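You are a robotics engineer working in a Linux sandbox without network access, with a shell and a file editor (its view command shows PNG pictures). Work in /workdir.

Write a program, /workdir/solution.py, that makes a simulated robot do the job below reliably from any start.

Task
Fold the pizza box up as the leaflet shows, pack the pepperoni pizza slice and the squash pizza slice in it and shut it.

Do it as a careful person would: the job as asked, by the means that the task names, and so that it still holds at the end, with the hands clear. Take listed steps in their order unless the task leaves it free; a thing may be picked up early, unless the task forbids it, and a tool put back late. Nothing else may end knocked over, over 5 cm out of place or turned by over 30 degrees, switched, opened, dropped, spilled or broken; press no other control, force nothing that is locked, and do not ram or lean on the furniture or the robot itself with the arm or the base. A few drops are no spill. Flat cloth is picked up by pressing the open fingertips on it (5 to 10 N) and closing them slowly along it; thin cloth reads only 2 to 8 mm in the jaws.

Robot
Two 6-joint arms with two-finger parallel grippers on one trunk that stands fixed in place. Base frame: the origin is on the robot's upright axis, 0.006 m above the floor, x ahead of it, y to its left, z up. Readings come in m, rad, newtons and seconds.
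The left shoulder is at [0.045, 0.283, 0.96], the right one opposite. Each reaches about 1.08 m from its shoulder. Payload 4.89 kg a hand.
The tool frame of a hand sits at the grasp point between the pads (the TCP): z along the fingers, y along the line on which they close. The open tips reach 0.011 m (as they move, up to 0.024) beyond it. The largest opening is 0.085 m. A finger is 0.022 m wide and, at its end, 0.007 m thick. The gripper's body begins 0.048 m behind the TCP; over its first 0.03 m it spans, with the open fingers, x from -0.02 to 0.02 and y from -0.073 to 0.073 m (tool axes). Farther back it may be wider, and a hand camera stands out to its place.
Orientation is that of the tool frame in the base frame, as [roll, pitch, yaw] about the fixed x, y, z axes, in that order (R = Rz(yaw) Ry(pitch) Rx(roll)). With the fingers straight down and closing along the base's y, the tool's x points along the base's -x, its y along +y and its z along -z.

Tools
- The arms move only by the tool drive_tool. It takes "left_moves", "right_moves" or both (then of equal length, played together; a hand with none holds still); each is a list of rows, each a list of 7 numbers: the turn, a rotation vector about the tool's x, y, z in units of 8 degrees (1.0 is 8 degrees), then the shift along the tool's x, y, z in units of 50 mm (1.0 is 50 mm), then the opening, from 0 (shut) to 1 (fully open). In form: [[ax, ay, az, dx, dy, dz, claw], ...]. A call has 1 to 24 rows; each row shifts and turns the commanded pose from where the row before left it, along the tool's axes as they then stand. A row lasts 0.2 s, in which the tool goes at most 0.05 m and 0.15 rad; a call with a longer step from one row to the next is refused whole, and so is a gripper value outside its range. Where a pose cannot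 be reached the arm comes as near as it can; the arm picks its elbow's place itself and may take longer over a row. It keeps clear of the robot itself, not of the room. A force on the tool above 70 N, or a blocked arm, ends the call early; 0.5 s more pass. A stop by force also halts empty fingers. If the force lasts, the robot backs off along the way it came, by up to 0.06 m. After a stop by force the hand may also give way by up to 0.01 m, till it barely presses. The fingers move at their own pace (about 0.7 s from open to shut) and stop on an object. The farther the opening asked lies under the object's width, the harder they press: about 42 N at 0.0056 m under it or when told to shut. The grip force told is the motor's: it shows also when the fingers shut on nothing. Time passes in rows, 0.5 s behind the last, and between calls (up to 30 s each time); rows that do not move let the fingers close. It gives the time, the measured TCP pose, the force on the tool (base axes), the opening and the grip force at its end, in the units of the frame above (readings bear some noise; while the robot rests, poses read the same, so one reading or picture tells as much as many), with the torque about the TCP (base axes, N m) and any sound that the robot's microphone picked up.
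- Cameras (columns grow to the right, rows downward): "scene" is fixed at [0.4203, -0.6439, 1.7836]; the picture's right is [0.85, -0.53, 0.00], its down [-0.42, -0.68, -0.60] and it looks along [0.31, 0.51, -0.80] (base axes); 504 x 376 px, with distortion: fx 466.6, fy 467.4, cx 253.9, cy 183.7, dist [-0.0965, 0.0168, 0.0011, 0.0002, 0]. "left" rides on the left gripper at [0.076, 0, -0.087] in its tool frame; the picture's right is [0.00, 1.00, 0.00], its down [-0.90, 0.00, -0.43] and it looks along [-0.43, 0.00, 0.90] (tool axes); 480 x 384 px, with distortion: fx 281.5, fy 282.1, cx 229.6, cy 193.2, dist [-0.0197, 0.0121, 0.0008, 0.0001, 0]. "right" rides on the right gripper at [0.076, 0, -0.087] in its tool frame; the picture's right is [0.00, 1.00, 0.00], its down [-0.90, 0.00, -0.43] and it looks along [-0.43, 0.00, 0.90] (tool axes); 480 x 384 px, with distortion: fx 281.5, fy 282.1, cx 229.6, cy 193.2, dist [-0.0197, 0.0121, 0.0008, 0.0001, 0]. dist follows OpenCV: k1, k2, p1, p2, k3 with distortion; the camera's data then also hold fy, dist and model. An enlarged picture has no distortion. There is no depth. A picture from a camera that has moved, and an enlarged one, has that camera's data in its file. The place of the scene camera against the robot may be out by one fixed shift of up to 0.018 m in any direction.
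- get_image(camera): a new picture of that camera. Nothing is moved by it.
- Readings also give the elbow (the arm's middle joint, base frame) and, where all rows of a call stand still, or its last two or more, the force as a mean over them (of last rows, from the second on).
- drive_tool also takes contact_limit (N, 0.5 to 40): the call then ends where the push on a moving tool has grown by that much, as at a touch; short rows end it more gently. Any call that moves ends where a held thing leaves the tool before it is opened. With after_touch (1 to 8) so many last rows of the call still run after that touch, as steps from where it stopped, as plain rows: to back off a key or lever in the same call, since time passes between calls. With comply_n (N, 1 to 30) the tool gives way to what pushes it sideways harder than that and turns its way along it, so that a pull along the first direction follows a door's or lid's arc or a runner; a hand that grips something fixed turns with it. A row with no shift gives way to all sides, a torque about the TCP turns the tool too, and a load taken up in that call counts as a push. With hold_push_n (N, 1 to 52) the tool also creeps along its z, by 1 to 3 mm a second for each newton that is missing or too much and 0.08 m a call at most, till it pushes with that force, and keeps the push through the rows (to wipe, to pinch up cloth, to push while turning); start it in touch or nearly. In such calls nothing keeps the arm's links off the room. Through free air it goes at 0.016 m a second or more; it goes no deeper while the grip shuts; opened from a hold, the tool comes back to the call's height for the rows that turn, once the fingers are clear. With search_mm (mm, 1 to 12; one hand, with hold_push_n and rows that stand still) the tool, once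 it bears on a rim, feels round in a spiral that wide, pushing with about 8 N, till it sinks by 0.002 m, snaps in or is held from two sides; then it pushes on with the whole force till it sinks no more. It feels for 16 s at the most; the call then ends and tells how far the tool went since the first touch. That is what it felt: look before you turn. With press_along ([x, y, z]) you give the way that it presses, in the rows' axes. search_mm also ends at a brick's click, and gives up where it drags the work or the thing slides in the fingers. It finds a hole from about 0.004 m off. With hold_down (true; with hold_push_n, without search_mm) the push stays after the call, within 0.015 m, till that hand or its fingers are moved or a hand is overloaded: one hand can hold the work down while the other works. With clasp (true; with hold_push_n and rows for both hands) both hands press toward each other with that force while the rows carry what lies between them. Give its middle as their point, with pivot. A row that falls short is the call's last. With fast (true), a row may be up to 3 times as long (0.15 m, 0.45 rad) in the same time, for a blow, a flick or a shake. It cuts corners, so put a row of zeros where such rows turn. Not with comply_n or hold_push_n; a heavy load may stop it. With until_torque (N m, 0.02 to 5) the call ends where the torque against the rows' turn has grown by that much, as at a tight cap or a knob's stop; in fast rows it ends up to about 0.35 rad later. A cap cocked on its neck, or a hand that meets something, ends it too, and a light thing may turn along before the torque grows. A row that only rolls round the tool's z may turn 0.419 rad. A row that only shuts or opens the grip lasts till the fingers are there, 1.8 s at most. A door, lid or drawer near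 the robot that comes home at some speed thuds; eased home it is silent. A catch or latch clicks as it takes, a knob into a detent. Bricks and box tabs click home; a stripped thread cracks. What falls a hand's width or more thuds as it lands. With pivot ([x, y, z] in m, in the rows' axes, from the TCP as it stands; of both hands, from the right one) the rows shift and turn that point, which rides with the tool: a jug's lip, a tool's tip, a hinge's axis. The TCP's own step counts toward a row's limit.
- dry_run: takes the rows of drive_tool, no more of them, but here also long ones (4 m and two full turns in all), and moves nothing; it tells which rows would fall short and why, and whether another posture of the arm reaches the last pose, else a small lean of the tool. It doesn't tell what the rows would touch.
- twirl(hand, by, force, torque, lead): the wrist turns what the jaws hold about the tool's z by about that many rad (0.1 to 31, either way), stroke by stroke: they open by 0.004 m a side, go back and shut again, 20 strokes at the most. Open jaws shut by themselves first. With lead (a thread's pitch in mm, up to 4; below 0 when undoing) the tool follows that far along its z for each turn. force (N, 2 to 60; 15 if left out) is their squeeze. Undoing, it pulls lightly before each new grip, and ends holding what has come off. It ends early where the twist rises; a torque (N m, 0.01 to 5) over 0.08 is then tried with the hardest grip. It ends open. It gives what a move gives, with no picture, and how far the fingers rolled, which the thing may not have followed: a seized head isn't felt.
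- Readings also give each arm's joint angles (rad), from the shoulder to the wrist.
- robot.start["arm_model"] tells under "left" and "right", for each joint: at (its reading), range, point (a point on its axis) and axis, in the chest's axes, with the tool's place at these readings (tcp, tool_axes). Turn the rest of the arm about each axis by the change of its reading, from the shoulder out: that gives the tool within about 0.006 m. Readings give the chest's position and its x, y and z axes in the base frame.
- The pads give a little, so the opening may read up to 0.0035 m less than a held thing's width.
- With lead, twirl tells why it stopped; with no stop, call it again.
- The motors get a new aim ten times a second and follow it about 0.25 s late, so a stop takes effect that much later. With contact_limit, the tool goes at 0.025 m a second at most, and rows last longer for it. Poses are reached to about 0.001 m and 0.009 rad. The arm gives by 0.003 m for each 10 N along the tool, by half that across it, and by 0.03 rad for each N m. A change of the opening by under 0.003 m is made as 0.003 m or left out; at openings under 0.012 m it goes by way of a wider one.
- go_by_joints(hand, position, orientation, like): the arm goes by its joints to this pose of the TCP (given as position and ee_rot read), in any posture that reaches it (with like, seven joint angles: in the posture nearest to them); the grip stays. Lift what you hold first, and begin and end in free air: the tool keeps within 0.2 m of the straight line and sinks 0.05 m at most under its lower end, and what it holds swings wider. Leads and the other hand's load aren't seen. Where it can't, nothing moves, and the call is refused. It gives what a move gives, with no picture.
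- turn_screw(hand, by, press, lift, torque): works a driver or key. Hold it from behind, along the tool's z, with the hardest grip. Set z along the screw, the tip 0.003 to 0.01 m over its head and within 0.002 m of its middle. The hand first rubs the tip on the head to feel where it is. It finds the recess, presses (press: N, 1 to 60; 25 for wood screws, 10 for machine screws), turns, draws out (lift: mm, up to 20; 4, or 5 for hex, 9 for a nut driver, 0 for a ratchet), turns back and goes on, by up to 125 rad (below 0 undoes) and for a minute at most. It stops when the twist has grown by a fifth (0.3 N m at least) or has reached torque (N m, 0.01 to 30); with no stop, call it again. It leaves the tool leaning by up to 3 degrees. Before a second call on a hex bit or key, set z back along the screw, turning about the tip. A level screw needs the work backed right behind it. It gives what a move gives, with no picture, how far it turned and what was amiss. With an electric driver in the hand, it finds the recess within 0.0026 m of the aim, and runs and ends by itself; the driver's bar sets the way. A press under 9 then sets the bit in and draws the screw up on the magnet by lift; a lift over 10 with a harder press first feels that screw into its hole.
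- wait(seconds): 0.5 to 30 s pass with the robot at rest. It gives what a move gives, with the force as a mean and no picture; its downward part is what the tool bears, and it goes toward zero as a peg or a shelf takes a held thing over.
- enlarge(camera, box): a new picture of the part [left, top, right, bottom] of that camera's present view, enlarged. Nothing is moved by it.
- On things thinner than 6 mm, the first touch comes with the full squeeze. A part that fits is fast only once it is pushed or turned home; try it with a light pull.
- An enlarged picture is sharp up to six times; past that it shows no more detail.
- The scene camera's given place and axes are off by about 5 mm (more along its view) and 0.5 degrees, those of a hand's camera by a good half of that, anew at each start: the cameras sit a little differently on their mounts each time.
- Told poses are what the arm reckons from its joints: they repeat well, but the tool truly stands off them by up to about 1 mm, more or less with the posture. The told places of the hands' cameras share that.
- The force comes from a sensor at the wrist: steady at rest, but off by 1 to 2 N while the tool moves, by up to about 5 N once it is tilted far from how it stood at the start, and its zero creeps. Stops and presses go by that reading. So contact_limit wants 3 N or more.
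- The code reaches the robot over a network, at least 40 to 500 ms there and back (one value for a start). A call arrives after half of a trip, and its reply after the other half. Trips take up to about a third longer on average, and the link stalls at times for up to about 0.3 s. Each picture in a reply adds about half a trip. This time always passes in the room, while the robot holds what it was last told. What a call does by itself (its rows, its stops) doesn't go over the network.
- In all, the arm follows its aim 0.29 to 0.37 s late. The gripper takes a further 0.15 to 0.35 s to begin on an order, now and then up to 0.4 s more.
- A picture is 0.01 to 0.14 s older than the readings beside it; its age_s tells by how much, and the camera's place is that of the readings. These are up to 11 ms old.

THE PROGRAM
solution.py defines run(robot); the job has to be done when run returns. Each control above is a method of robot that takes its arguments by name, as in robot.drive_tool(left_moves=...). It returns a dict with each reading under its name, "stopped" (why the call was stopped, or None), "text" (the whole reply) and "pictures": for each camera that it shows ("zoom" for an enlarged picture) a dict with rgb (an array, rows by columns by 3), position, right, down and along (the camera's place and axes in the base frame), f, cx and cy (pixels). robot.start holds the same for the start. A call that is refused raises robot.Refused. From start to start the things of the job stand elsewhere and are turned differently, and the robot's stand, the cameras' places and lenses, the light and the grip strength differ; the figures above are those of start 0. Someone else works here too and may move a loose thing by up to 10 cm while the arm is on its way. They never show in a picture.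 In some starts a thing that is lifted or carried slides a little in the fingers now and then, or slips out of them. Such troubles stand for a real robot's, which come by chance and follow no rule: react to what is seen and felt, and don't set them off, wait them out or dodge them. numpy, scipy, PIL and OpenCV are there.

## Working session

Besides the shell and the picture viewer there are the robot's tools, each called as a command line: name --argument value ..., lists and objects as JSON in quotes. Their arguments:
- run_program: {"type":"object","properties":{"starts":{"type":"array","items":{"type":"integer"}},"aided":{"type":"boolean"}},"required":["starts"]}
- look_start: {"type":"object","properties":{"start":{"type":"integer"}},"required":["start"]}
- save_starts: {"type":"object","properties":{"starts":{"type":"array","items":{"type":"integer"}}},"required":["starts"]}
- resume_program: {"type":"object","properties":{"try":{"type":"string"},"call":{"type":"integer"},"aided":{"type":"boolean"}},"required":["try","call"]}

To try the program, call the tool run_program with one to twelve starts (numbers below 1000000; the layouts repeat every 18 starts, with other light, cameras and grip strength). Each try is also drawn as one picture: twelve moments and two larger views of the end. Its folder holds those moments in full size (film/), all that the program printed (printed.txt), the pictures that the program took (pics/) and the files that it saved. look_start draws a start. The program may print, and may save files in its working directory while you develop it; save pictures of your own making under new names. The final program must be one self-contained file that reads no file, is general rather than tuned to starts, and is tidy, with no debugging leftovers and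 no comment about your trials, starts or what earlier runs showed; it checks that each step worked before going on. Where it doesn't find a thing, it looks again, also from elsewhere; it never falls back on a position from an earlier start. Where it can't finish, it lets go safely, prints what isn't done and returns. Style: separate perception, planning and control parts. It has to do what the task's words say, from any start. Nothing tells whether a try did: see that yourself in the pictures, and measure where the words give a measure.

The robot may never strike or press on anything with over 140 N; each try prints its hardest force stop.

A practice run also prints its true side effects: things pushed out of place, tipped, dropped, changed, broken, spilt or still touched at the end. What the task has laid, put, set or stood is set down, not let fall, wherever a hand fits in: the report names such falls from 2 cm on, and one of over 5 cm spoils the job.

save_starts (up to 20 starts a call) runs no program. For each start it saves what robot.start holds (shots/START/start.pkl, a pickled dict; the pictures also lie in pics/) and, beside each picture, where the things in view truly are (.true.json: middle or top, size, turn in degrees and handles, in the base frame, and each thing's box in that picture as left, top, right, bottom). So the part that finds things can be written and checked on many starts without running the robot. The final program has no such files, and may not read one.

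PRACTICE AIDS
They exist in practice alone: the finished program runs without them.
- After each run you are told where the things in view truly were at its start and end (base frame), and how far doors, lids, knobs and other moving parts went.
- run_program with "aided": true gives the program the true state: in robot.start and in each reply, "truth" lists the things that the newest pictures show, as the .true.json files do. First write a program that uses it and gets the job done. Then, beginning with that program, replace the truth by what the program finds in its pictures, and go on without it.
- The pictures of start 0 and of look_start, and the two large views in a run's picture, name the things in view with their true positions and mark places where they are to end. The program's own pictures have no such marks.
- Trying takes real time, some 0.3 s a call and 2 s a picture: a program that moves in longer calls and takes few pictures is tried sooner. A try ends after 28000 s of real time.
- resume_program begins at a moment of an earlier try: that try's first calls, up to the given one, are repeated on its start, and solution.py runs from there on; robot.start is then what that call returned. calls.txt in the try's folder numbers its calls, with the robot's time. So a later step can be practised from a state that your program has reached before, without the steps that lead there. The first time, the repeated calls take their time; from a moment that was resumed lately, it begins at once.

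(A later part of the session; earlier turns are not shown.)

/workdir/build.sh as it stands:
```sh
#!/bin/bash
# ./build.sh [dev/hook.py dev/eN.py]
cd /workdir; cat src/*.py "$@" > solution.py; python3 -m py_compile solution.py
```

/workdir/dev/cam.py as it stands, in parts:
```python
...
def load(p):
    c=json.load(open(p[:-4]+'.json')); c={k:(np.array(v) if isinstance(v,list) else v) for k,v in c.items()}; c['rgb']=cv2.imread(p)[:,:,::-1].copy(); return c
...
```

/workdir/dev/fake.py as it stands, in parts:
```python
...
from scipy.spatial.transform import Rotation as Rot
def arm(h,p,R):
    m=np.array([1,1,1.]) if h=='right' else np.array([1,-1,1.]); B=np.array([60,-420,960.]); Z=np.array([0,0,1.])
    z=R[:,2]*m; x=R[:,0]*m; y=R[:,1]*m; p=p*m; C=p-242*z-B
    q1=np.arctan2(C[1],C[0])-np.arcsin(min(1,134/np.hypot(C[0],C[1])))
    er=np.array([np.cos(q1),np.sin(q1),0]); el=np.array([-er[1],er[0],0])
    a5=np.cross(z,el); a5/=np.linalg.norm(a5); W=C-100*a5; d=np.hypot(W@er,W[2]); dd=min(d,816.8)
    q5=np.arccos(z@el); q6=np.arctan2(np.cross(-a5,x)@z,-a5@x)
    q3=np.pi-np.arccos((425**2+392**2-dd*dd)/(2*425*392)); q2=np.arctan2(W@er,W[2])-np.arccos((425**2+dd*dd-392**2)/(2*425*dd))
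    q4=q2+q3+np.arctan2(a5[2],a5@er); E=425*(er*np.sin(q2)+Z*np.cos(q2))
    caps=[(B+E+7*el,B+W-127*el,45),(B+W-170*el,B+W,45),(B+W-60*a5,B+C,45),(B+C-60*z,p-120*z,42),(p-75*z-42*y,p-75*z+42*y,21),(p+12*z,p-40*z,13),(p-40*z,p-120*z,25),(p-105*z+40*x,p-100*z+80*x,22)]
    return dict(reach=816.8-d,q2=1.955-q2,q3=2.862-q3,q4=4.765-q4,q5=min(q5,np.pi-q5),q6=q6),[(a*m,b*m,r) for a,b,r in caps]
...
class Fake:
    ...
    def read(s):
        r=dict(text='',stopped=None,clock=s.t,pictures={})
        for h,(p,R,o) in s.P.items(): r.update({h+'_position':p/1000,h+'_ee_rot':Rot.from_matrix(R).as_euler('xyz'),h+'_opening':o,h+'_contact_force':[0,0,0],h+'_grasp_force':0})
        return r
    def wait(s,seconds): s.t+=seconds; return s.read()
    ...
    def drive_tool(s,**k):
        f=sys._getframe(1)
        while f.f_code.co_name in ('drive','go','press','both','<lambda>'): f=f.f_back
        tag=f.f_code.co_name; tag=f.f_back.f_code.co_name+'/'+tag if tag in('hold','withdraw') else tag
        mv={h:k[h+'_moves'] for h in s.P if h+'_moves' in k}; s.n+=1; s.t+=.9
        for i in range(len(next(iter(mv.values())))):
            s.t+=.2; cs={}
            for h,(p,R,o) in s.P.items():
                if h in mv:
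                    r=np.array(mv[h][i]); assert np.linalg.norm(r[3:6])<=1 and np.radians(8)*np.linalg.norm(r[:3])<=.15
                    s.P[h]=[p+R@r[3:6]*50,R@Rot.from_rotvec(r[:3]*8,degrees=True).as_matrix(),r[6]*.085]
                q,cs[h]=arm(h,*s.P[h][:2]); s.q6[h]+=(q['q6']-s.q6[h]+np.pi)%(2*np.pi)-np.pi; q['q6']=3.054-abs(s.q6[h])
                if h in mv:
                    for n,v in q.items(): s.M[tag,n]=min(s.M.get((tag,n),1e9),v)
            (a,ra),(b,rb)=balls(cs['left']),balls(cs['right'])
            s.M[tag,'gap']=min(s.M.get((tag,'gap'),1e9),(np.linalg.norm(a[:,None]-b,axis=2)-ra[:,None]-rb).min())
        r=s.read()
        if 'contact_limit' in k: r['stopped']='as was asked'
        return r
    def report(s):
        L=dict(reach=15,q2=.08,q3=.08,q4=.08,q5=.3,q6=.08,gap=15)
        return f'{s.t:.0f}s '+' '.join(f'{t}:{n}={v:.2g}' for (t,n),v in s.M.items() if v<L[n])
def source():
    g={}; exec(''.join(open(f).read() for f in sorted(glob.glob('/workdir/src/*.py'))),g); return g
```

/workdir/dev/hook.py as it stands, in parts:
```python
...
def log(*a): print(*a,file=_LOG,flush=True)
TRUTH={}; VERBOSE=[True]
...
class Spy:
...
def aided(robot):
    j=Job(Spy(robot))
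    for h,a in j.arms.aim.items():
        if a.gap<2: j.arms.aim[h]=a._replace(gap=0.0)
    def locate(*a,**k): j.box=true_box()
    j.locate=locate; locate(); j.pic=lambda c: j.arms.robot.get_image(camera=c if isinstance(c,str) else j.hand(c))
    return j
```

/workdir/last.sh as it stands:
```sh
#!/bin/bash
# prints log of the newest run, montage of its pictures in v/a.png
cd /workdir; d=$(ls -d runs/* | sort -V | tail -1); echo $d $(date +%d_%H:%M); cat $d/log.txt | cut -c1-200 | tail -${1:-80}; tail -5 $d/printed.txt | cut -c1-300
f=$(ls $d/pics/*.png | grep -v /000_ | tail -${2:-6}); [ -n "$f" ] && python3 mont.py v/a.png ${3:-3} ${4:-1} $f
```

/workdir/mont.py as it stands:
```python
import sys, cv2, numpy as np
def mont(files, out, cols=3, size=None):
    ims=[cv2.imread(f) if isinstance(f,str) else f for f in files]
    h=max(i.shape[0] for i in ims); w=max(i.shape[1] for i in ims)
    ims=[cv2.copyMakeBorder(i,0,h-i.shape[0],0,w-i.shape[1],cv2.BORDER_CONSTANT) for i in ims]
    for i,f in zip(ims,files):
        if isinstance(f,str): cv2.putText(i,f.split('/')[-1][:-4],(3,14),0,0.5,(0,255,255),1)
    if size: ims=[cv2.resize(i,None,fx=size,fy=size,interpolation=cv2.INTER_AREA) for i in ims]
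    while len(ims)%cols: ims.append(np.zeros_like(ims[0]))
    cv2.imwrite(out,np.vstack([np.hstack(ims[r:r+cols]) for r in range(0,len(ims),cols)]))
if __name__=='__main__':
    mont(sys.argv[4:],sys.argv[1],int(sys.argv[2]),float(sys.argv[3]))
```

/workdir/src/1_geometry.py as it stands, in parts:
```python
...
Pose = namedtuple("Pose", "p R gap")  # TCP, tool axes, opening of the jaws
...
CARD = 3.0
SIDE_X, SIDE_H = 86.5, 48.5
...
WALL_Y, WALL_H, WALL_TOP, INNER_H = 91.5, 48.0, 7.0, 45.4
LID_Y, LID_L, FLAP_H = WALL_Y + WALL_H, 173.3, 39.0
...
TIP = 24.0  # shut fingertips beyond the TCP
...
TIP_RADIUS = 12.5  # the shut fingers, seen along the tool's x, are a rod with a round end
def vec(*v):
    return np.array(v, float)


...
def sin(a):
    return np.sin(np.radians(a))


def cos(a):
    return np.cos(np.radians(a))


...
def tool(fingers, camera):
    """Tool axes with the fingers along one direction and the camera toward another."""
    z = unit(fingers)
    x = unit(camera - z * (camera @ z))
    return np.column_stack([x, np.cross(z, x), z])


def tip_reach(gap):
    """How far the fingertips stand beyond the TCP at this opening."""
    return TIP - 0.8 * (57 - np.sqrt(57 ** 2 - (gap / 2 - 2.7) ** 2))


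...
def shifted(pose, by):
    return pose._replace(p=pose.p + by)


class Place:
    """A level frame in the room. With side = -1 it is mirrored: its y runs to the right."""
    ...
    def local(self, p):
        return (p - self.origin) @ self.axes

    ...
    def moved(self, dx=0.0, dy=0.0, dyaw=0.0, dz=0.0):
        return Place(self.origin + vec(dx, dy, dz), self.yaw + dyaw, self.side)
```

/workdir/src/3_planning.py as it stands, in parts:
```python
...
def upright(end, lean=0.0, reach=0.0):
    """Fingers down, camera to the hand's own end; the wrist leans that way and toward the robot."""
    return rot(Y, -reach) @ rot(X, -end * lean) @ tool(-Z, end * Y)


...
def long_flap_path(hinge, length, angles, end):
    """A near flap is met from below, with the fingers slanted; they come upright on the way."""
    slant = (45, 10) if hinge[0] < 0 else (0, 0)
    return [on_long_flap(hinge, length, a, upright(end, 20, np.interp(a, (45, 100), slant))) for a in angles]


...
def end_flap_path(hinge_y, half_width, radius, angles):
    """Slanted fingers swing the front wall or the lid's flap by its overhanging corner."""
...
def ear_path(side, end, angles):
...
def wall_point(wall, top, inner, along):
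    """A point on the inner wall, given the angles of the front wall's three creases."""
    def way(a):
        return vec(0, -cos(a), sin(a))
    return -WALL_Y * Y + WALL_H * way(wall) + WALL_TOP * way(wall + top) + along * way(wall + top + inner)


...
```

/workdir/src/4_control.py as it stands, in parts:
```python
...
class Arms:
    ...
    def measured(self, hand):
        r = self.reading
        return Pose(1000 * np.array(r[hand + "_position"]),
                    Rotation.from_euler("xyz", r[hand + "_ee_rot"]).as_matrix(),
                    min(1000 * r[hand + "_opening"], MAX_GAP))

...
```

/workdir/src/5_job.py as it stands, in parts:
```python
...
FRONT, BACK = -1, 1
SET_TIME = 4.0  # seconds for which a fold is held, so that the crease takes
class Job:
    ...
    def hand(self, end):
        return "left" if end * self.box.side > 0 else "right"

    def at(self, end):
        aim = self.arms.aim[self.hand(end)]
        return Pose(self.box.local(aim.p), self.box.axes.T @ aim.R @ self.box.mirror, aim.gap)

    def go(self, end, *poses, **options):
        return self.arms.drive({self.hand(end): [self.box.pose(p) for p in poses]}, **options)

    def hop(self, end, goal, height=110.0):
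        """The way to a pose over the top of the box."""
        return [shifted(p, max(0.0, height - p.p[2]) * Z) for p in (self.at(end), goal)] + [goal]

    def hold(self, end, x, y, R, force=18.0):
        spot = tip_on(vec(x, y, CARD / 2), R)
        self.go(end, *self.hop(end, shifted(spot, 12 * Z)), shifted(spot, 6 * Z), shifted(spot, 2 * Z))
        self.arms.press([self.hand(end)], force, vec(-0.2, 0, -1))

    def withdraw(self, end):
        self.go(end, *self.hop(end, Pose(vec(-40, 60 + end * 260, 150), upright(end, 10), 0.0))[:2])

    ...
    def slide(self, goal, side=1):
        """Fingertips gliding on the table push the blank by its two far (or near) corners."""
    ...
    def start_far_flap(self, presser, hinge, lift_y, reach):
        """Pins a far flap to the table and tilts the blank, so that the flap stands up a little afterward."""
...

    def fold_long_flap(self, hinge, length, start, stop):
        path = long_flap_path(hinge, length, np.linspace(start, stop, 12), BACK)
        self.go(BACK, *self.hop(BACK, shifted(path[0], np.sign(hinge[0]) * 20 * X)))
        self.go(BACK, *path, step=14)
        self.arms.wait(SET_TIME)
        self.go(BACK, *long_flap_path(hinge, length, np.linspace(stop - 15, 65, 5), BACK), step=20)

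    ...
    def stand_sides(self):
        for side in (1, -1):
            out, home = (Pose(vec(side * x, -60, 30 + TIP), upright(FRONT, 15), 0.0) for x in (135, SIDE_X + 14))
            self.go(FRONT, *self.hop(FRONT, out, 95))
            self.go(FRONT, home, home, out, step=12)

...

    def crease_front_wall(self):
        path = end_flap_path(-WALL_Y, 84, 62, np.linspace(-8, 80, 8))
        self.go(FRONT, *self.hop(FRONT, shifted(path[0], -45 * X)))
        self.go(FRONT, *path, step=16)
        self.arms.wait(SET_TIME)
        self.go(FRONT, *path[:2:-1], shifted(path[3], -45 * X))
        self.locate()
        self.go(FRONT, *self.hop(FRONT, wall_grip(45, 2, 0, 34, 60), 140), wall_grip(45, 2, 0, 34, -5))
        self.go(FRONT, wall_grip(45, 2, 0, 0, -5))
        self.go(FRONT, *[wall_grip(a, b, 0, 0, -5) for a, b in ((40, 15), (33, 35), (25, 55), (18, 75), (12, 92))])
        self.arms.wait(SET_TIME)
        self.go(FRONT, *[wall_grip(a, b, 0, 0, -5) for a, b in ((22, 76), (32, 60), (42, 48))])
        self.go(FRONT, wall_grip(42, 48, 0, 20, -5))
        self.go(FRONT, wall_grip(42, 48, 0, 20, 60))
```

View /workdir/start0/pics/000_scene.png

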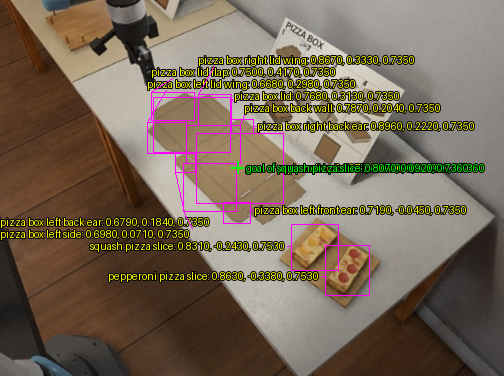

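```bash
cd /workdir && cat runs/022_start1/log.txt | cut -c1-150; cat runs/023_start1/log.txt | cut -c1-150; python3 mont.py v/a.png 2 1 runs/022_start1/pics/062_scene.png runs/022_start1/pics/077_right.png runs/023_start1/pics/*right.png
```

```text
0 aided piz[854,-34,749,30,0] pep[896,-441,767,-7,0] squ[915,-342,767,-14,0]
goal [754.   -0.4 748.7] -0.0
2 slide piz[744,-21,749,8,0] L[-3,-2,6]
3 slide piz[738,-19,749,6,0] L[-3,-2,5]
4 slide piz[740,-21,749,6,0]
[739.9 -21.1 748.7] 6.259998055137487
7 hold R[0,-2,19]
9 start_far_flap LS7 RS50 BW19 RW5 piz[778,-17,825,6,56] L[-1,-5,-3]
11 start_far_flap LS1 RS16 FW2 BW6 RW2 piz[743,-21,773,6,16]
12 hold RS20 FW0 piz[739,-21,749,6,0]
15 fold_long_flap LS138 LF-5 LB-5 BW3 piz[741,-21,749,6,0] L[-10,-2,2]
16 fold_long_flap LF-8 LB-8
17 fold_long_flap LS80 LF-1 LB-2
19 fold_long_flap RS137 RF-4 RB-4 piz[738,-22,749,7,0] L[8,-1,2]
20 fold_long_flap RF-6 RB-6
21 fold_long_flap RS79 RF-1 RB-1
23 fold_ear RS71 RB156
25 fold_ear RB91
27 fold_ear LS75 LB151
29 fold_ear LB87
32 hold L[1,-2,18]
34 fold_ear RS79 RF138
36 fold_ear RS77 RF79
38 fold_ear LS78 LF142
40 fold_ear LS76 LF82
42 stand_sides RS79
44 stand_sides LS80
47 crease_front_w RS77 LF87 RF87 FW80 R[0,-4,1]
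49 crease_front_w LF82 RF79 FW43
51 crease_front_w FW40 WT5 IW2 grip 3.3/19.1
52 crease_front_w FW8 WT91 IW4 R[-5,-6,7] grip 3.3/19.5
54 crease_front_w FW36 WT55 IW0 R[-3,-9,5] grip 3.3/19.0
55 crease_front_w FW30 WT52
0 aided LS80 RS20 BW2 piz[741,-22,749,6,0] pep[896,-441,767,-7,0] squ[915,-342,767,-14,0]
1 run LS139 LF-8 LB-8 L[-11,-1,3]
2 run LS144 LF-20 LB-20 piz[743,-22,749,5,0] L[-12,-1,5]
3 run LS147 LF-28 LB-28 L[-13,0,8]
4 run LS152 LF-46 LB-46 piz[745,-23,749,3,0] L[-13,1,9]
5 run LS159 LF-73 LB-73 L[-12,-1,10]
8 run LS94 LF-41 LB-41
```

View /workdir/v/a.png

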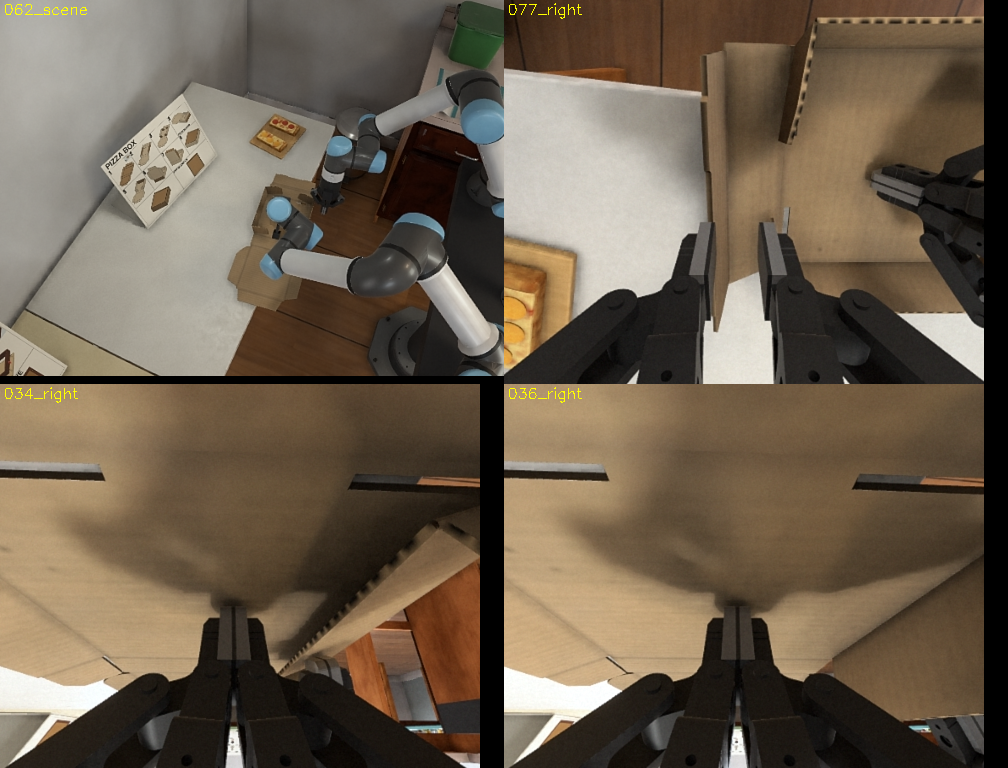

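```bash
cd /workdir
cat > dev/e10.py <<'E'
def run(robot):
    j=aided(robot)
    for H,a0 in ((vec(-SIDE_X,10,0),-8),(vec(SIDE_X,10,0),30)):
        j.fold_long_flap(H,SIDE_H,a0,167); j.locate()
    def fold_ear(side,end,stop):
        path = ear_path(side, end, np.linspace(-55, stop, 13))
        j.go(end, *j.hop(end, path[0], 90)); j.go(end, *path, step=16); j.arms.wait(SET_TIME)
        j.go(end, *ear_path(side, end, np.linspace(stop - 20, 75, 4)))
    for s in (1,-1): fold_ear(s,BACK,163)
    j.withdraw(FRONT); j.locate(); j.hold(BACK,0,-10,upright(BACK,30))
    for s in (1,-1): fold_ear(s,FRONT,145)
    j.stand_sides(); j.withdraw(FRONT); j.pic(BACK)
    j.crease_front_wall(); j.pic(FRONT)
E
./build.sh dev/hook.py dev/e10.py
```

```text
(no output)
```

resume_program --try "022_start1" --call 13 --aided true

```text
start 1: the program ran to its end; ended at 167 s after 45 calls; force stops 0; side effects: pizza box is still touched; picture: runs/024_start1/film.png
truly, at the start (base frame, m): pizza box middle [0.854, -0.034, 0.749], turned 30.0 degrees; pepperoni pizza slice middle [0.896, -0.441, 0.767], turned -7.0 degrees; pizza box inside top [0.853, -0.033, 0.75], turned 30.0 degrees; squash pizza slice middle [0.915, -0.342, 0.767], turned -14.0 degrees; pizza box left lid wing middle [0.651, 0.114, 0.749], turned to 0.0 degrees (shut 90.0, open 0.0); pizza box left back ear middle [0.7, 0.01, 0.749], turned to 0.0 degrees (shut 90.0, open 0.0); pizza box lid middle [0.74, 0.161, 0.749], turned to -0.0 degrees (shut 90.0, open 0.0); pizza box lid flap middle [0.687, 0.253, 0.749], turned to 0.0 degrees (shut 90.0, open 0.0); pizza box back wall middle [0.796, 0.066, 0.749], turned to -0.0 degrees (shut 90.0, open 0.0); pizza box left side middle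 [0.758, -0.09, 0.749], turned to 0.0 degrees (shut 90.0, open 0.0); pizza box right lid wing middle [0.826, 0.215, 0.749], turned to 0.0 degrees (shut 90.0, open 0.0)
truly, at the end (base frame, m): pizza box middle [0.741, -0.021, 0.749], turned 7.0 degrees; pepperoni pizza slice middle [0.896, -0.441, 0.767], turned -7.0 degrees; pizza box inside top [0.741, -0.019, 0.75], turned 7.0 degrees; squash pizza slice middle [0.915, -0.342, 0.767], turned -14.0 degrees; pizza box inner wall middle [0.757, -0.158, 0.803], turned to 0.3 degrees (shut 90.0, open 0.0); pizza box wall top middle [0.757, -0.154, 0.776], turned to 51.8 degrees (shut 90.0, open 0.0); pizza box left side middle [0.654, -0.031, 0.773], turned to 87.3 degrees (shut 90.0, open 0.0); pizza box right side middle [0.83, -0.011, 0.773], turned to 83.3 degrees (shut 90.0, open 0.0); pizza box left front ear middle [0.694, -0.118, 0.774], turned to 86.3 degrees (shut 90.0, open 0.0); pizza box right front ear middle [0.812, -0.105, 0.776], turned to 82.9 degrees (shut 90.0, open 0.0); pizza box front wall middle [0.754, -0.133, 0.761], turned to 30.0 degrees (shut 90.0, open 0.0); pizza box left back ear middle [0.67, 0.058, 0.774], turned to 92.2 degrees (shut 90.0, open 0.0); pizza box right back ear middle [0.793, 0.072, 0.776], turned to 92.8 degrees (shut 90.0, open 0.0); pizza box back wall middle [0.727, 0.094, 0.75], turned to 1.9 degrees (shut 90.0, open 0.0); pizza box lid middle [0.714, 0.203, 0.752], turned to -1.1 degrees (shut 90.0, open 0.0); pizza box right lid wing middle [0.814, 0.219, 0.752], turned to 1.4 degrees (shut 90.0, open 0.0)
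truly, parts that move: pizza box left lid wing turns from 90 (shut) to 0 (open) degrees: 0 at the start, 0 to 0 on the way, -0 at the end; pizza box left back ear turns from 90 (shut) to 0 (open) degrees: 0 at the start, -58.6 to 159.6 on the way, 92.2 at the end; pizza box lid turns from 90 (shut) to 0 (open) degrees: -0 at the start, -1.6 to -0 on the way, -1.1 at the end; pizza box lid flap turns from 90 (shut) to 0 (open) degrees: 0 at the start, 0 to 0 on the way, 0 at the end; pizza box back wall turns from 90 (shut) to 0 (open) degrees: -0 at the start, -0 to 19.6 on the way, 1.9 at the end; pizza box left side turns from 90 (shut) to 0 (open) degrees: 0 at the start, 0 to 154.8 on the way, 87.3 at the end; pizza box right lid wing turns from 90 (shut) to 0 (open) degrees: 0 at the start, 0 to 4.8 on the way, 1.4 at the end; pizza box right front ear turns from 90 (shut) to 0 (open) degrees: -0 at the start, -29.9 to 144.1 on the way, 82.9 at the end
```

```bash
cd /workdir && ./last.sh 60 2 2 1
```

```text
runs/024_start1 03_23:15
0 aided RS20 BW4 piz[739,-22,749,6,0] pep[896,-441,767,-7,0] squ[915,-342,767,-14,0]
2 fold_long_flap LS146 LF-22 LB-22 piz[745,-22,749,5,0] L[-19,0,16]
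3 fold_long_flap LS155 LF-59 LB-59
4 fold_long_flap LS88 LF-28 LB-28
6 fold_long_flap RS144 RF-17 RB-17 BW2 piz[741,-22,749,6,0] L[15,1,11]
7 fold_long_flap RS147 RF-30 RB-30
8 fold_long_flap RS84 RF-13 RB-13 LD-2
10 fold_ear RS76 RB161
12 fold_ear RB93
14 fold_ear LS80 LB160
16 fold_ear LB92
19 hold L[1,-2,18]
21 fold_ear RS82 RF144
23 fold_ear RS80 RF83
25 fold_ear LS83 LF150
27 fold_ear LF86
29 stand_sides RS85
31 stand_sides LS88
35 crease_front_w RS83 LF89 RF88 FW80 R[-1,-4,2]
37 crease_front_w LF86 RF83 FW44
39 crease_front_w FW41 WT5 IW2 grip 3.3/19.4
40 crease_front_w FW8 WT91 IW4 R[-4,-8,7] grip 3.3/18.8
42 crease_front_w FW36 WT55 IW-0 R[0,-10,6] grip 3.3/19.4
43 crease_front_w FW30 WT52
```

```bash
cd /workdir && cat > dev/e10.py <<'E'
def ball(q,R=tool(-Z,-X)): return Pose(q-(TIP-TIP_RADIUS)*R[:,2],R,0.0)
def onplate(A,B,C,r=35,gap=0):
    a=A+B+C; return ball(wall_point(A,B,C,r)+vec(0,-sin(a),-cos(a))*(14+gap))
def run(robot):
    j=aided(robot)
    def meas(end): return j.box.local(j.arms.measured(j.hand(end)).p)
    for H,a0 in ((vec(-SIDE_X,10,0),-8),(vec(SIDE_X,10,0),30)):
        path = long_flap_path(H, SIDE_H, np.linspace(a0, 160, 13), BACK)
        j.go(BACK, *j.hop(BACK, shifted(path[0], np.sign(H[0]) * 20 * X)))
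        j.go(BACK, *path, step=14); log('err',meas(BACK)-path[-1].p)
        for dz in (0,3,6,9,12):
            j.go(BACK,*[shifted(path[-1],-dz*Z)]*5); log(dz,'err',meas(BACK)-path[-1].p)
            if TRUTH['left side' if H[0]<0 else 'right side']['now']>157: break
        j.arms.wait(3);  log('err',meas(BACK)-path[-1].p)
        j.go(BACK, *long_flap_path(H, SIDE_H, np.linspace(145, 75, 5), BACK), step=20); j.locate()
    def fold_ear(side,end,stop):
        path = ear_path(side, end, np.linspace(-70, stop, 13))
        j.go(end, *j.hop(end, path[0], 90)); j.go(end, *path, step=16); j.arms.wait(SET_TIME)
        j.go(end, *ear_path(side, end, np.linspace(stop - 20, 75, 4)))
    for s in (1,-1): fold_ear(s,BACK,165)
    j.withdraw(FRONT); j.locate(); j.hold(BACK,0,-10,upright(BACK,30))
    for s in (1,-1): fold_ear(s,FRONT,140)
    j.stand_sides()
    j.crease_front_wall(); j.locate()
    j.go(FRONT,*j.hop(FRONT,onplate(25,50,0,35,10),130))
    j.go(FRONT,*[onplate(*a) for a in ((30,52,0),(45,54,1),(60,56,2),(80,60,3))],step=10)
    for a in ((88,65,4),(89,80,8),(90,88,15),(90,90,30),(90,90,45),(90,90,60),(90,90,75),(90,90,85),(90,90,92),(90,90,98)):
        j.go(FRONT,*[onplate(*a,32)]*2,step=5); log(a)
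        if a[2] in (15,60,98): j.pic(FRONT)
    j.arms.wait(3)
    j.go(FRONT,onplate(90,90,60,32),shifted(onplate(90,90,60,32),80*Z)); j.pic(FRONT)
E
./build.sh dev/hook.py dev/e10.py
```

```text
(no output)
```

resume_program --try "022_start1" --call 13 --aided true

```text
start 1: the program ran to its end; ended at 203 s after 69 calls; force stops 0; side effects: none; picture: runs/025_start1/film.png
truly, at the start (base frame, m): pizza box middle [0.854, -0.034, 0.749], turned 30.0 degrees; pepperoni pizza slice middle [0.896, -0.441, 0.767], turned -7.0 degrees; pizza box inside top [0.853, -0.033, 0.75], turned 30.0 degrees; squash pizza slice middle [0.915, -0.342, 0.767], turned -14.0 degrees; pizza box left lid wing middle [0.651, 0.114, 0.749], turned to 0.0 degrees (shut 90.0, open 0.0); pizza box left back ear middle [0.7, 0.01, 0.749], turned to 0.0 degrees (shut 90.0, open 0.0); pizza box lid middle [0.74, 0.161, 0.749], turned to -0.0 degrees (shut 90.0, open 0.0); pizza box lid flap middle [0.687, 0.253, 0.749], turned to 0.0 degrees (shut 90.0, open 0.0); pizza box back wall middle [0.796, 0.066, 0.749], turned to -0.0 degrees (shut 90.0, open 0.0); pizza box left side middle [0.758, -0.09, 0.749], turned to 0.0 degrees (shut 90.0, open 0.0); pizza box right lid wing middle [0.826, 0.215, 0.749], turned to 0.0 degrees (shut 90.0, open 0.0)
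truly, at the end (base frame, m): pizza box middle [0.742, -0.035, 0.749], turned 5.0 degrees; pepperoni pizza slice middle [0.896, -0.441, 0.767], turned -7.0 degrees; pizza box inside top [0.742, -0.033, 0.75], turned 5.0 degrees; squash pizza slice middle [0.915, -0.342, 0.767], turned -14.0 degrees; pizza box inner wall middle [0.752, -0.136, 0.807], turned to 35.3 degrees (shut 90.0, open 0.0); pizza box wall top middle [0.753, -0.156, 0.789], turned to 56.2 degrees (shut 90.0, open 0.0); pizza box right side middle [0.828, -0.027, 0.773], turned to 90.0 degrees (shut 90.0, open 0.0); pizza box front wall middle [0.752, -0.142, 0.767], turned to 50.7 degrees (shut 90.0, open 0.0); pizza box left front ear middle [0.693, -0.13, 0.773], turned to 87.3 degrees (shut 90.0, open 0.0); pizza box right front ear middle [0.807, -0.119, 0.773], turned to 87.3 degrees (shut 90.0, open 0.0); pizza box left side middle [0.656, -0.043, 0.773], turned to 90.0 degrees (shut 90.0, open 0.0); pizza box left back ear middle [0.675, 0.043, 0.773], turned to 98.9 degrees (shut 90.0, open 0.0); pizza box back wall middle [0.732, 0.08, 0.749], turned to 1.0 degrees (shut 90.0, open 0.0); pizza box right back ear middle [0.822, 0.088, 0.773], turned to -8.1 degrees (shut 90.0, open 0.0); pizza box lid middle [0.722, 0.19, 0.749], turned to -1.3 degrees (shut 90.0, open 0.0); pizza box right lid wing middle [0.822, 0.203, 0.75], turned to 1.3 degrees (shut 90.0, open 0.0)
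truly, parts that move: pizza box left lid wing turns from 90 (shut) to 0 (open) degrees: 0 at the start, 0 to 0 on the way, -0 at the end; pizza box left back ear turns from 90 (shut) to 0 (open) degrees: 0 at the start, -72.2 to 170.9 on the way, 98.9 at the end; pizza box lid turns from 90 (shut) to 0 (open) degrees: -0 at the start, -1.4 to -0 on the way, -1.3 at the end; pizza box lid flap turns from 90 (shut) to 0 (open) degrees: 0 at the start, 0 to 0 on the way, 0 at the end; pizza box back wall turns from 90 (shut) to 0 (open) degrees: -0 at the start, -0 to 4 on the way, 1 at the end; pizza box left side turns from 90 (shut) to 0 (open) degrees: 0 at the start, 0 to 158.9 on the way, 90 at the end; pizza box right lid wing turns from 90 (shut) to 0 (open) degrees: 0 at the start, 0 to 1.4 on the way, 1.3 at the end; pizza box front wall turns from 90 (shut) to 0 (open) degrees: 0.2 at the start, -0 to 89.4 on the way, 50.7 at the end
```

```bash
cd /workdir && ./last.sh 100 4 2 1
```

```text
runs/025_start1 03_23:21
0 aided RS20 BW4 piz[739,-22,749,6,0] pep[896,-441,767,-7,0] squ[915,-342,767,-14,0]
2 run LS143 LF-17 LB-17 piz[742,-22,749,5,0] L[-16,0,10]
err [-5.4 -0.8  4.7]
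3 run LS147 LF-28 LB-28 L[-13,-1,7]
0 err [-4.3 -1.   3.1]
4 run LS150 LF-39 LB-39 L[-11,-1,9]
3 err [-3.1 -0.8  1.7]
5 run LS156 LF-63 LB-63 L[-6,0,8]
6 err [-1.4 -0.8 -1.9]
6 run LS159 LF-71 LB-71 L[-5,-1,11]
9 err [-1.1 -1.2 -3.1]
err [-1.1 -1.2 -3.2]
8 run LS94 LF-39 LB-39
10 run RS141 RF-12 RB-12 BW2 piz[739,-22,749,6,0] L[12,2,6]
err [4.9 1.  5.2]
11 run RF-18 RB-18 L[10,2,6]
0 err [4.1 0.9 4.2]
12 run RS144 RF-22 RB-22 L[7,2,10]
3 err [3.4 0.8 3.5]
13 run RS147 RF-28 RB-28 L[4,3,13]
6 err [2.7 0.9 2.4]
14 run RS149 RF-36 RB-36 L[1,4,17]
9 err [2.3 0.7 1.1]
15 run RS158 RF-66 RB-66 L[-1,2,13]
12 err [ 1.4  0.3 -3.4]
16 run RF-70 RB-70
err [ 1.4  0.2 -3.8]
17 run RS93 RF-37 RB-37
19 fold_ear RS137 RB-16 BW0
21 fold_ear RB-2 piz[738,-19,749,10,0] L[3,-3,5]
22 fold_ear RS93 RB-8
23 fold_ear LS82 LB171 piz[744,-23,749,5,0]
25 fold_ear LB99
28 hold L[0,-1,19]
30 fold_ear RS88 RF142
32 fold_ear RS87 RF82
34 fold_ear LS88 LF148
36 fold_ear LS86 LF85
38 stand_sides RS91
42 crease_front_w RS87 LF88 RF88 FW80 R[1,-4,0]
44 crease_front_w LF85 RF83 FW44
46 crease_front_w FW40 WT5 IW2 grip 3.3/19.6
47 crease_front_w FW8 WT93 R[-3,-5,6] grip 3.3/19.2
49 crease_front_w FW35 WT56 IW-0 R[-2,-8,4] grip 3.3/18.9
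50 crease_front_w FW30 WT53
53 run LF88 RF87 FW74 WT77 IW4
54 run RF93 FW83 WT81
(88, 65, 4)
55 run LF93 RF99 FW87 IW6 R[-1,-9,16]
(89, 80, 8)
56 run LS88 LF95 FW89 WT85 R[-2,-13,29]
(90, 88, 15)
58 run RS89 LF90 RF91 WT92 R[-3,-16,37]
(90, 90, 30)
59 run LS90 WT97 IW12 R[-3,-18,42]
(90, 90, 45)
60 run RF90 IW53
(90, 90, 60)
62 run IW62 R[0,8,5]
(90, 90, 75)
63 run R[-2,15,12]
(90, 90, 85)
64 run piz[743,-26,749,5,0] R[-4,19,15]
(90, 90, 92)
65 run piz[743,-29,749,5,0] R[-5,20,17]
(90, 90, 98)
68 run LF87 RF87 FW51 WT56 IW35 piz[742,-35,749,5,0] R[9,-9,-49]
```

View /workdir/v/a.png

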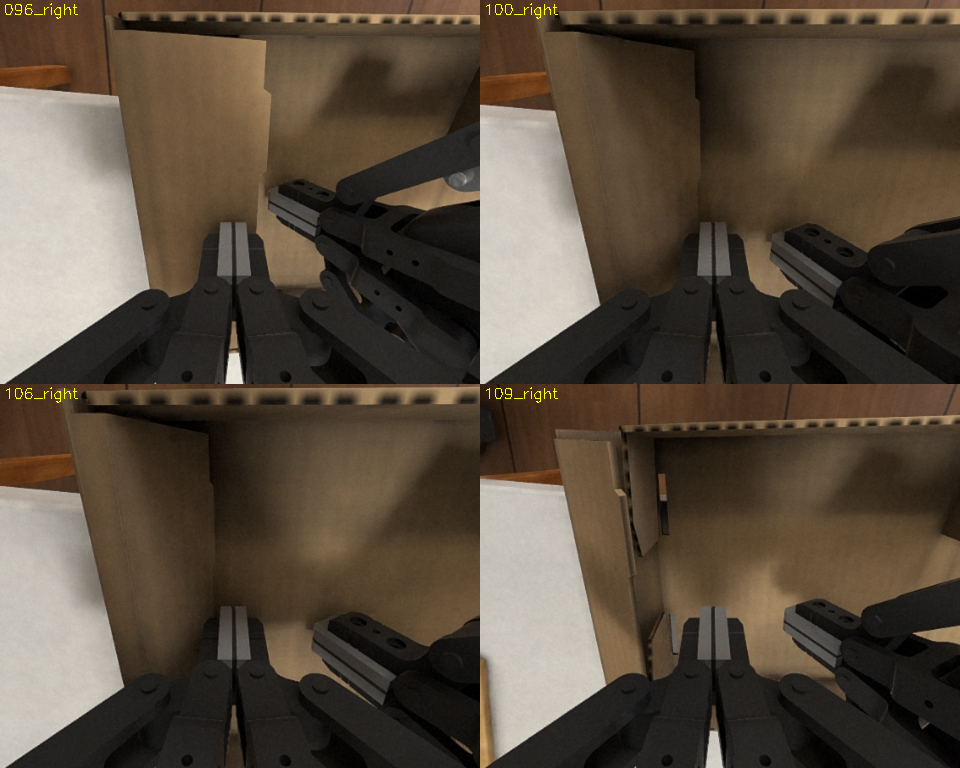

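```bash
cd /workdir && tail -5 runs/025_start1/calls.txt | cut -c1-400; ls runs/025_start1/film; python3 - <<'E'
import json
for n in ('100','106','109'):
    d=json.load(open(f'/workdir/runs/025_start1/pics/{n}_right.json')); print(n,d['position'],d.get('age_s'))
E
python3 mont.py v/a.png 2 0.8 runs/025_start1/film/a.png runs/025_start1/film/b.png
```

```text
78 196.9 s drive_tool
79 197.0 s get_image
80 200.6 s wait
81 202.5 s drive_tool
82 202.6 s get_image
00_40s.png
01_54s.png
02_68s.png
03_80s.png
04_94s.png
05_106s.png
06_112s.png
07_126s.png
08_145s.png
09_165s.png
10_183s.png
11_203s.png
100 [0.6698, -0.0837, 0.8669] 0.097
106 [0.6706, -0.0953, 0.8617] 0.075
109 [0.6703, -0.0828, 0.9222] 0.103[ WARN:0@0.007] global loadsave.cpp:275 findDecoder imread_('runs/025_start1/film/a.png'): can't open/read file: check file path/integrity
[ WARN:0@0.007] global loadsave.cpp:275 findDecoder imread_('runs/025_start1/film/b.png'): can't open/read file: check file path/integrity
Traceback (most recent call last):
  File "/workdir/mont.py", line 12, in <module>
    mont(sys.argv[4:],sys.argv[1],int(sys.argv[2]),float(sys.argv[3]))
    ~~~~^^^^^^^^^^^^^^^^^^^^^^^^^^^^^^^^^^^^^^^^^^^^^^^^^^^^^^^^^^^^^^
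  File "/workdir/mont.py", line 4, in mont
    h=max(i.shape[0] for i in ims); w=max(i.shape[1] for i in ims)
  File "/workdir/mont.py", line 4, in <genexpr>
    h=max(i.shape[0] for i in ims); w=max(i.shape[1] for i in ims)
          ^^^^^^^
AttributeError: 'NoneType' object has no attribute 'shape'
```

View /workdir/v/a.png

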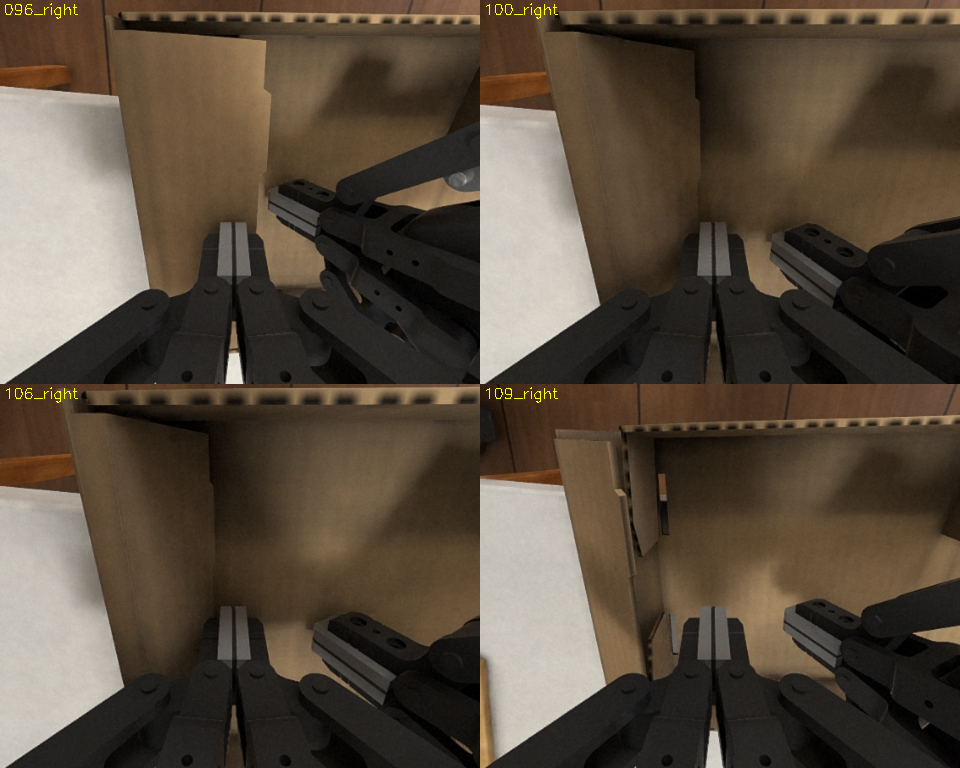

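```bash
cd /workdir && python3 - <<'E'
import cv2
im=cv2.imread('runs/025_start1/film.png'); print(im.shape)
a=cv2.imread('runs/025_start1/film/11_203s.png'); print(a.shape)
cv2.imwrite('v/a.png',a)
E
```

```text
(1000, 1280, 3)
(400, 640, 3)
```

View /workdir/v/a.png

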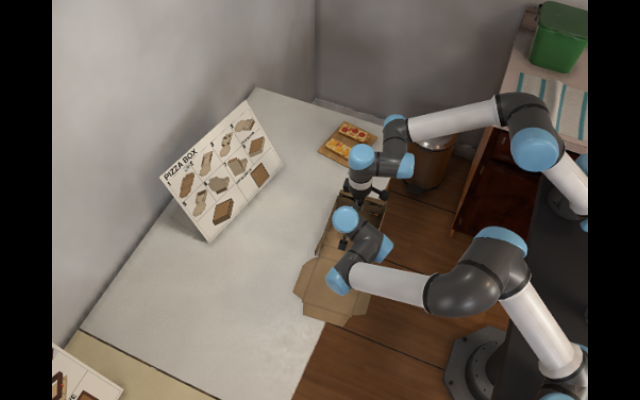

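```bash
cd /workdir
python3 - <<'E'
import re
s=open('dev/fake.py').read()
s=s.replace("def arm(h,p,R):","def arm(h,p,R,o=0):")
s=s.replace("(p-75*z-42*y,p-75*z+42*y,21),(p+12*z,p-40*z,13),(p-40*z,p-120*z,25),(p-105*z+40*x,p-100*z+80*x,22)]",
 "(p-80*z,p-120*z,38),(p-55*z-15*y,p-55*z+15*y,22),(p-105*z+40*x,p-100*z+80*x,22)]\n    g=o*500; t=p+(24-13*(o/.085)**2)*z\n    for a in (-1,1):\n        for b in (-1,1): caps+=[(t-6*z+a*(g+6)*y+5*b*x,t-42*z+a*(g+6)*y+5*b*x,6.5),(t-48*z+a*(g+19)*y+11*b*x,p-66*z+a*(52+g*.3)*y+11*b*x,9),(p-66*z+a*(52+g*.3)*y+11*b*x,p-85*z+a*30*y+11*b*x,9)]")
s=s.replace("arm(h,*s.P[h][:2])","arm(h,*s.P[h])")
open('dev/fake.py','w').write(s)

s=open('src/3_planning.py').read()
s+='''

def astride_wall(y, z, gap):
    """Upright jaws across the front wall, placed by the inner face of the inner fingertip."""
    return Pose(vec(0, y - gap / 2, z + tip_reach(gap)), tool(-Z, -X), gap)


def push_over_path(creases):
    """The back of the inner finger stands the front wall up and lays its flap over the ears."""
    path = []
    for wall, top in creases:
        _, y, z = wall_point(wall, top, 0, 37) - CARD / 2 * vec(0, sin(wall + top), cos(wall + top))
        path.append(astride_wall(y - np.interp(wall + top, (100, 160), (TIP_RADIUS, 5)), z, 44))
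    return path


def roll_in_path(angles, radius=32.0):
    """The inner finger swings the inner wall down, while the outer one backs the front wall."""
    path = []
    for a in angles:
        _, y, z = wall_point(90, 90, a, radius) + CARD / 2 * vec(0, sin(a), cos(a))
        path.append(astride_wall(y, z, y + WALL_Y + 2.5))
    return path
'''
open('src/3_planning.py','w').write(s)

s=open('src/5_job.py').read()
a=s.index("    def fold_long_flap"); b=s.index("    def crease_front_wall")
s=s[:a]+'''    def sink(self, end, goal):
        """Makes up for the give of the arm, till the fingers truly are as low as the goal."""
        for depth in np.arange(2, 15, 2):
            self.go(end, *[shifted(goal, -depth * Z)] * 3)
            if self.box.local(self.arms.measured(self.hand(end)).p)[2] < goal.p[2] + 0.5:
                break

    def fold_long_flap(self, hinge, length, start, stop):
        path = long_flap_path(hinge, length, np.linspace(start, stop, 13), BACK)
        self.go(BACK, *self.hop(BACK, shifted(path[0], np.sign(hinge[0]) * 20 * X)))
        self.go(BACK, *path, step=14)
        self.sink(BACK, shifted(path[-1], vec(np.sign(hinge[0]) * 2, 0, -3)))
        self.arms.wait(SET_TIME)
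        self.go(BACK, *long_flap_path(hinge, length, np.linspace(stop - 15, 75, 5), BACK), step=20)

    def fold_ear(self, side, end, stop):
        path = ear_path(side, end, np.linspace(-70, stop, 13))
        self.go(end, *self.hop(end, path[0], 90))
        self.go(end, *path, step=16)
        self.arms.wait(SET_TIME)
        self.go(end, *ear_path(side, end, np.linspace(stop - 20, 75, 4)))

    def nudge_sides(self, end, start, stop):
        """A finger moves each side from within or without, between these distances from the middle."""
        for side in (1, -1):
            a, b = (Pose(vec(side * x, end * 55, 32 + TIP), upright(end, 15), 0.0) for x in (start, stop))
            self.go(end, *self.hop(end, a, 95))
            self.go(end, b, b, b, a, step=12)

    def fold_sides_and_ears(self):
        self.start_far_flap(FRONT, vec(SIDE_X, 0, 0), 30, SIDE_X + SIDE_H)
        self.locate()
        self.hold(FRONT, 0, -15, upright(FRONT, 35))
        self.fold_sides_and_ears2()

    def fold_sides_and_ears2(self):
        self.locate()
        self.fold_long_flap(vec(-SIDE_X, 20, 0), SIDE_H, -8, 160)
        self.locate()
        self.fold_long_flap(vec(SIDE_X, 20, 0), SIDE_H, 30, 160)
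        self.locate()
        self.nudge_sides(BACK, 55, 83)
        self.hold(BACK, 20, LID_Y - 5, upright(BACK, 15), 10)
        for side in (1, -1):
            self.fold_ear(side, BACK, 160)
        self.withdraw(FRONT)
        self.locate()
        self.hold(BACK, 0, 20, upright(BACK, 32))
        self.locate()
        for side in (1, -1):
            self.fold_ear(side, FRONT, 147)

'''+s[b:]+'''
    def roll_over(self, creases):
        path = push_over_path(creases)
        self.go(FRONT, *self.hop(FRONT, shifted(path[0], -12 * Y), 130))
        self.go(FRONT, *path, step=8)
        for pose in roll_in_path((15, 30, 45, 58, 70)):
            self.go(FRONT, pose, pose)
        home = roll_in_path([90], 30)[0]
        self.go(FRONT, *[home._replace(gap=0.0)] * 5)
        self.go(FRONT, *[home._replace(gap=30.0)] * 2)
        self.go(FRONT, shifted(self.at(FRONT), 70 * Z))
'''
s=s.replace('''    def crease_front_wall(self):
        path = end_flap_path(-WALL_Y, 84, 62, np.linspace(-8, 80, 8))''','''    def lift_front_wall(self):
        path = end_flap_path(-WALL_Y, 84, 62, np.linspace(-8, 86, 8))''')
s=s.replace('''shifted(path[3], -45 * X))
        self.locate()
''','''shifted(path[3], -45 * X))
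        self.locate()

    def crease_front_wall(self):
''')
open('src/5_job.py','w').write(s)
E
cat > dev/f.py <<'E'
import sys; sys.path.insert(0,'dev')
from fake import *
globals().update(source())
for e,y,yaw in ((550,-130,0),(565,20,6),(578,-100,-3),(712,0,0),(655,30,6),(658,-40,-6)):
    f=Fake(); j=Job(f); j.locate=lambda *a:0; g=Place((e+42,y,740),yaw); j.box=g.moved(90,0,20)
    j.slide(g); exec(sys.argv[1]); print(e,y,yaw,f.report())
E
python3 dev/f.py "j.fold_sides_and_ears(); j.lift_front_wall(); j.crease_front_wall(); j.nudge_sides(FRONT,130,98); j.roll_over(((45,0),(70,1),(88,5),(90,30),(90,60),(90,88)))"
```

```text
550 -130 0 195s 
565 20 6 195s 
578 -100 -3 195s 
712 0 0 196s fold_long_flap:reach=7.7
655 30 6 195s 
658 -40 -6 195s 
```

```bash
cd /workdir && cat > dev/e10.py <<'E'
def run(robot):
    j=aided(robot)
    j.fold_sides_and_ears2(); j.lift_front_wall(); j.nudge_sides(FRONT,130,98); j.locate(); log('roll')
    j.roll_over(((45,0),(70,1),(88,5),(90,30),(90,60),(90,88))); j.pic(FRONT)
E
./build.sh dev/hook.py dev/e10.py
```

```text
(no output)
```

resume_program --try "022_start1" --call 13 --aided true

```text
start 1: the program ran to its end; ended at 197 s after 65 calls; force stops 0; side effects: pizza box is still touched; picture: runs/026_start1/film.png
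truly, at the start (base frame, m): pizza box middle [0.854, -0.034, 0.749], turned 30.0 degrees; pepperoni pizza slice middle [0.896, -0.441, 0.767], turned -7.0 degrees; pizza box inside top [0.853, -0.033, 0.75], turned 30.0 degrees; squash pizza slice middle [0.915, -0.342, 0.767], turned -14.0 degrees; pizza box left lid wing middle [0.651, 0.114, 0.749], turned to 0.0 degrees (shut 90.0, open 0.0); pizza box left back ear middle [0.7, 0.01, 0.749], turned to 0.0 degrees (shut 90.0, open 0.0); pizza box lid middle [0.74, 0.161, 0.749], turned to -0.0 degrees (shut 90.0, open 0.0); pizza box lid flap middle [0.687, 0.253, 0.749], turned to 0.0 degrees (shut 90.0, open 0.0); pizza box back wall middle [0.796, 0.066, 0.749], turned to -0.0 degrees (shut 90.0, open 0.0); pizza box left side middle [0.758, -0.09, 0.749], turned to 0.0 degrees (shut 90.0, open 0.0); pizza box right lid wing middle [0.826, 0.215, 0.749], turned to 0.0 degrees (shut 90.0, open 0.0)
truly, at the end (base frame, m): pizza box middle [0.741, -0.022, 0.749], turned 6.0 degrees; pepperoni pizza slice middle [0.896, -0.441, 0.767], turned -7.0 degrees; pizza box inside top [0.741, -0.02, 0.75], turned 6.0 degrees; squash pizza slice middle [0.915, -0.342, 0.767], turned -14.0 degrees; pizza box inner wall middle [0.752, -0.135, 0.816], turned to 3.9 degrees (shut 90.0, open 0.0); pizza box wall top middle [0.753, -0.142, 0.79], turned to 49.6 degrees (shut 90.0, open 0.0); pizza box left back ear middle [0.674, 0.058, 0.772], turned to 95.9 degrees (shut 90.0, open 0.0); pizza box right back ear middle [0.791, 0.071, 0.772], turned to 92.2 degrees (shut 90.0, open 0.0); pizza box left side middle [0.656, -0.03, 0.773], turned to 91.6 degrees (shut 90.0, open 0.0); pizza box right side middle [0.826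, -0.013, 0.773], turned to 91.9 degrees (shut 90.0, open 0.0); pizza box front wall middle [0.751, -0.128, 0.768], turned to 51.3 degrees (shut 90.0, open 0.0); pizza box back wall middle [0.73, 0.094, 0.749], turned to 1.7 degrees (shut 90.0, open 0.0); pizza box left front ear middle [0.693, -0.115, 0.772], turned to 89.7 degrees (shut 90.0, open 0.0); pizza box right front ear middle [0.806, -0.104, 0.772], turned to 88.6 degrees (shut 90.0, open 0.0); pizza box lid middle [0.719, 0.204, 0.751], turned to -1.3 degrees (shut 90.0, open 0.0); pizza box left lid wing middle [0.618, 0.197, 0.751], turned to -0.0 degrees (shut 90.0, open 0.0)
truly, parts that move: pizza box left lid wing turns from 90 (shut) to 0 (open) degrees: 0 at the start, 0 to 0 on the way, -0 at the end; pizza box left back ear turns from 90 (shut) to 0 (open) degrees: 0 at the start, -72.9 to 165.8 on the way, 95.9 at the end; pizza box lid turns from 90 (shut) to 0 (open) degrees: -0 at the start, -1.5 to -0 on the way, -1.3 at the end; pizza box lid flap turns from 90 (shut) to 0 (open) degrees: 0 at the start, 0 to 0 on the way, 0 at the end; pizza box back wall turns from 90 (shut) to 0 (open) degrees: -0 at the start, -0 to 4 on the way, 1.7 at the end; pizza box left side turns from 90 (shut) to 0 (open) degrees: 0 at the start, 0 to 159.1 on the way, 91.6 at the end; pizza box right lid wing turns from 90 (shut) to 0 (open) degrees: 0 at the start, 0 to 1.4 on the way, 1.4 at the end; pizza box front wall turns from 90 (shut) to 0 (open) degrees: 0.2 at the start, 0 to 90.1 on the way, 51.3 at the end
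```

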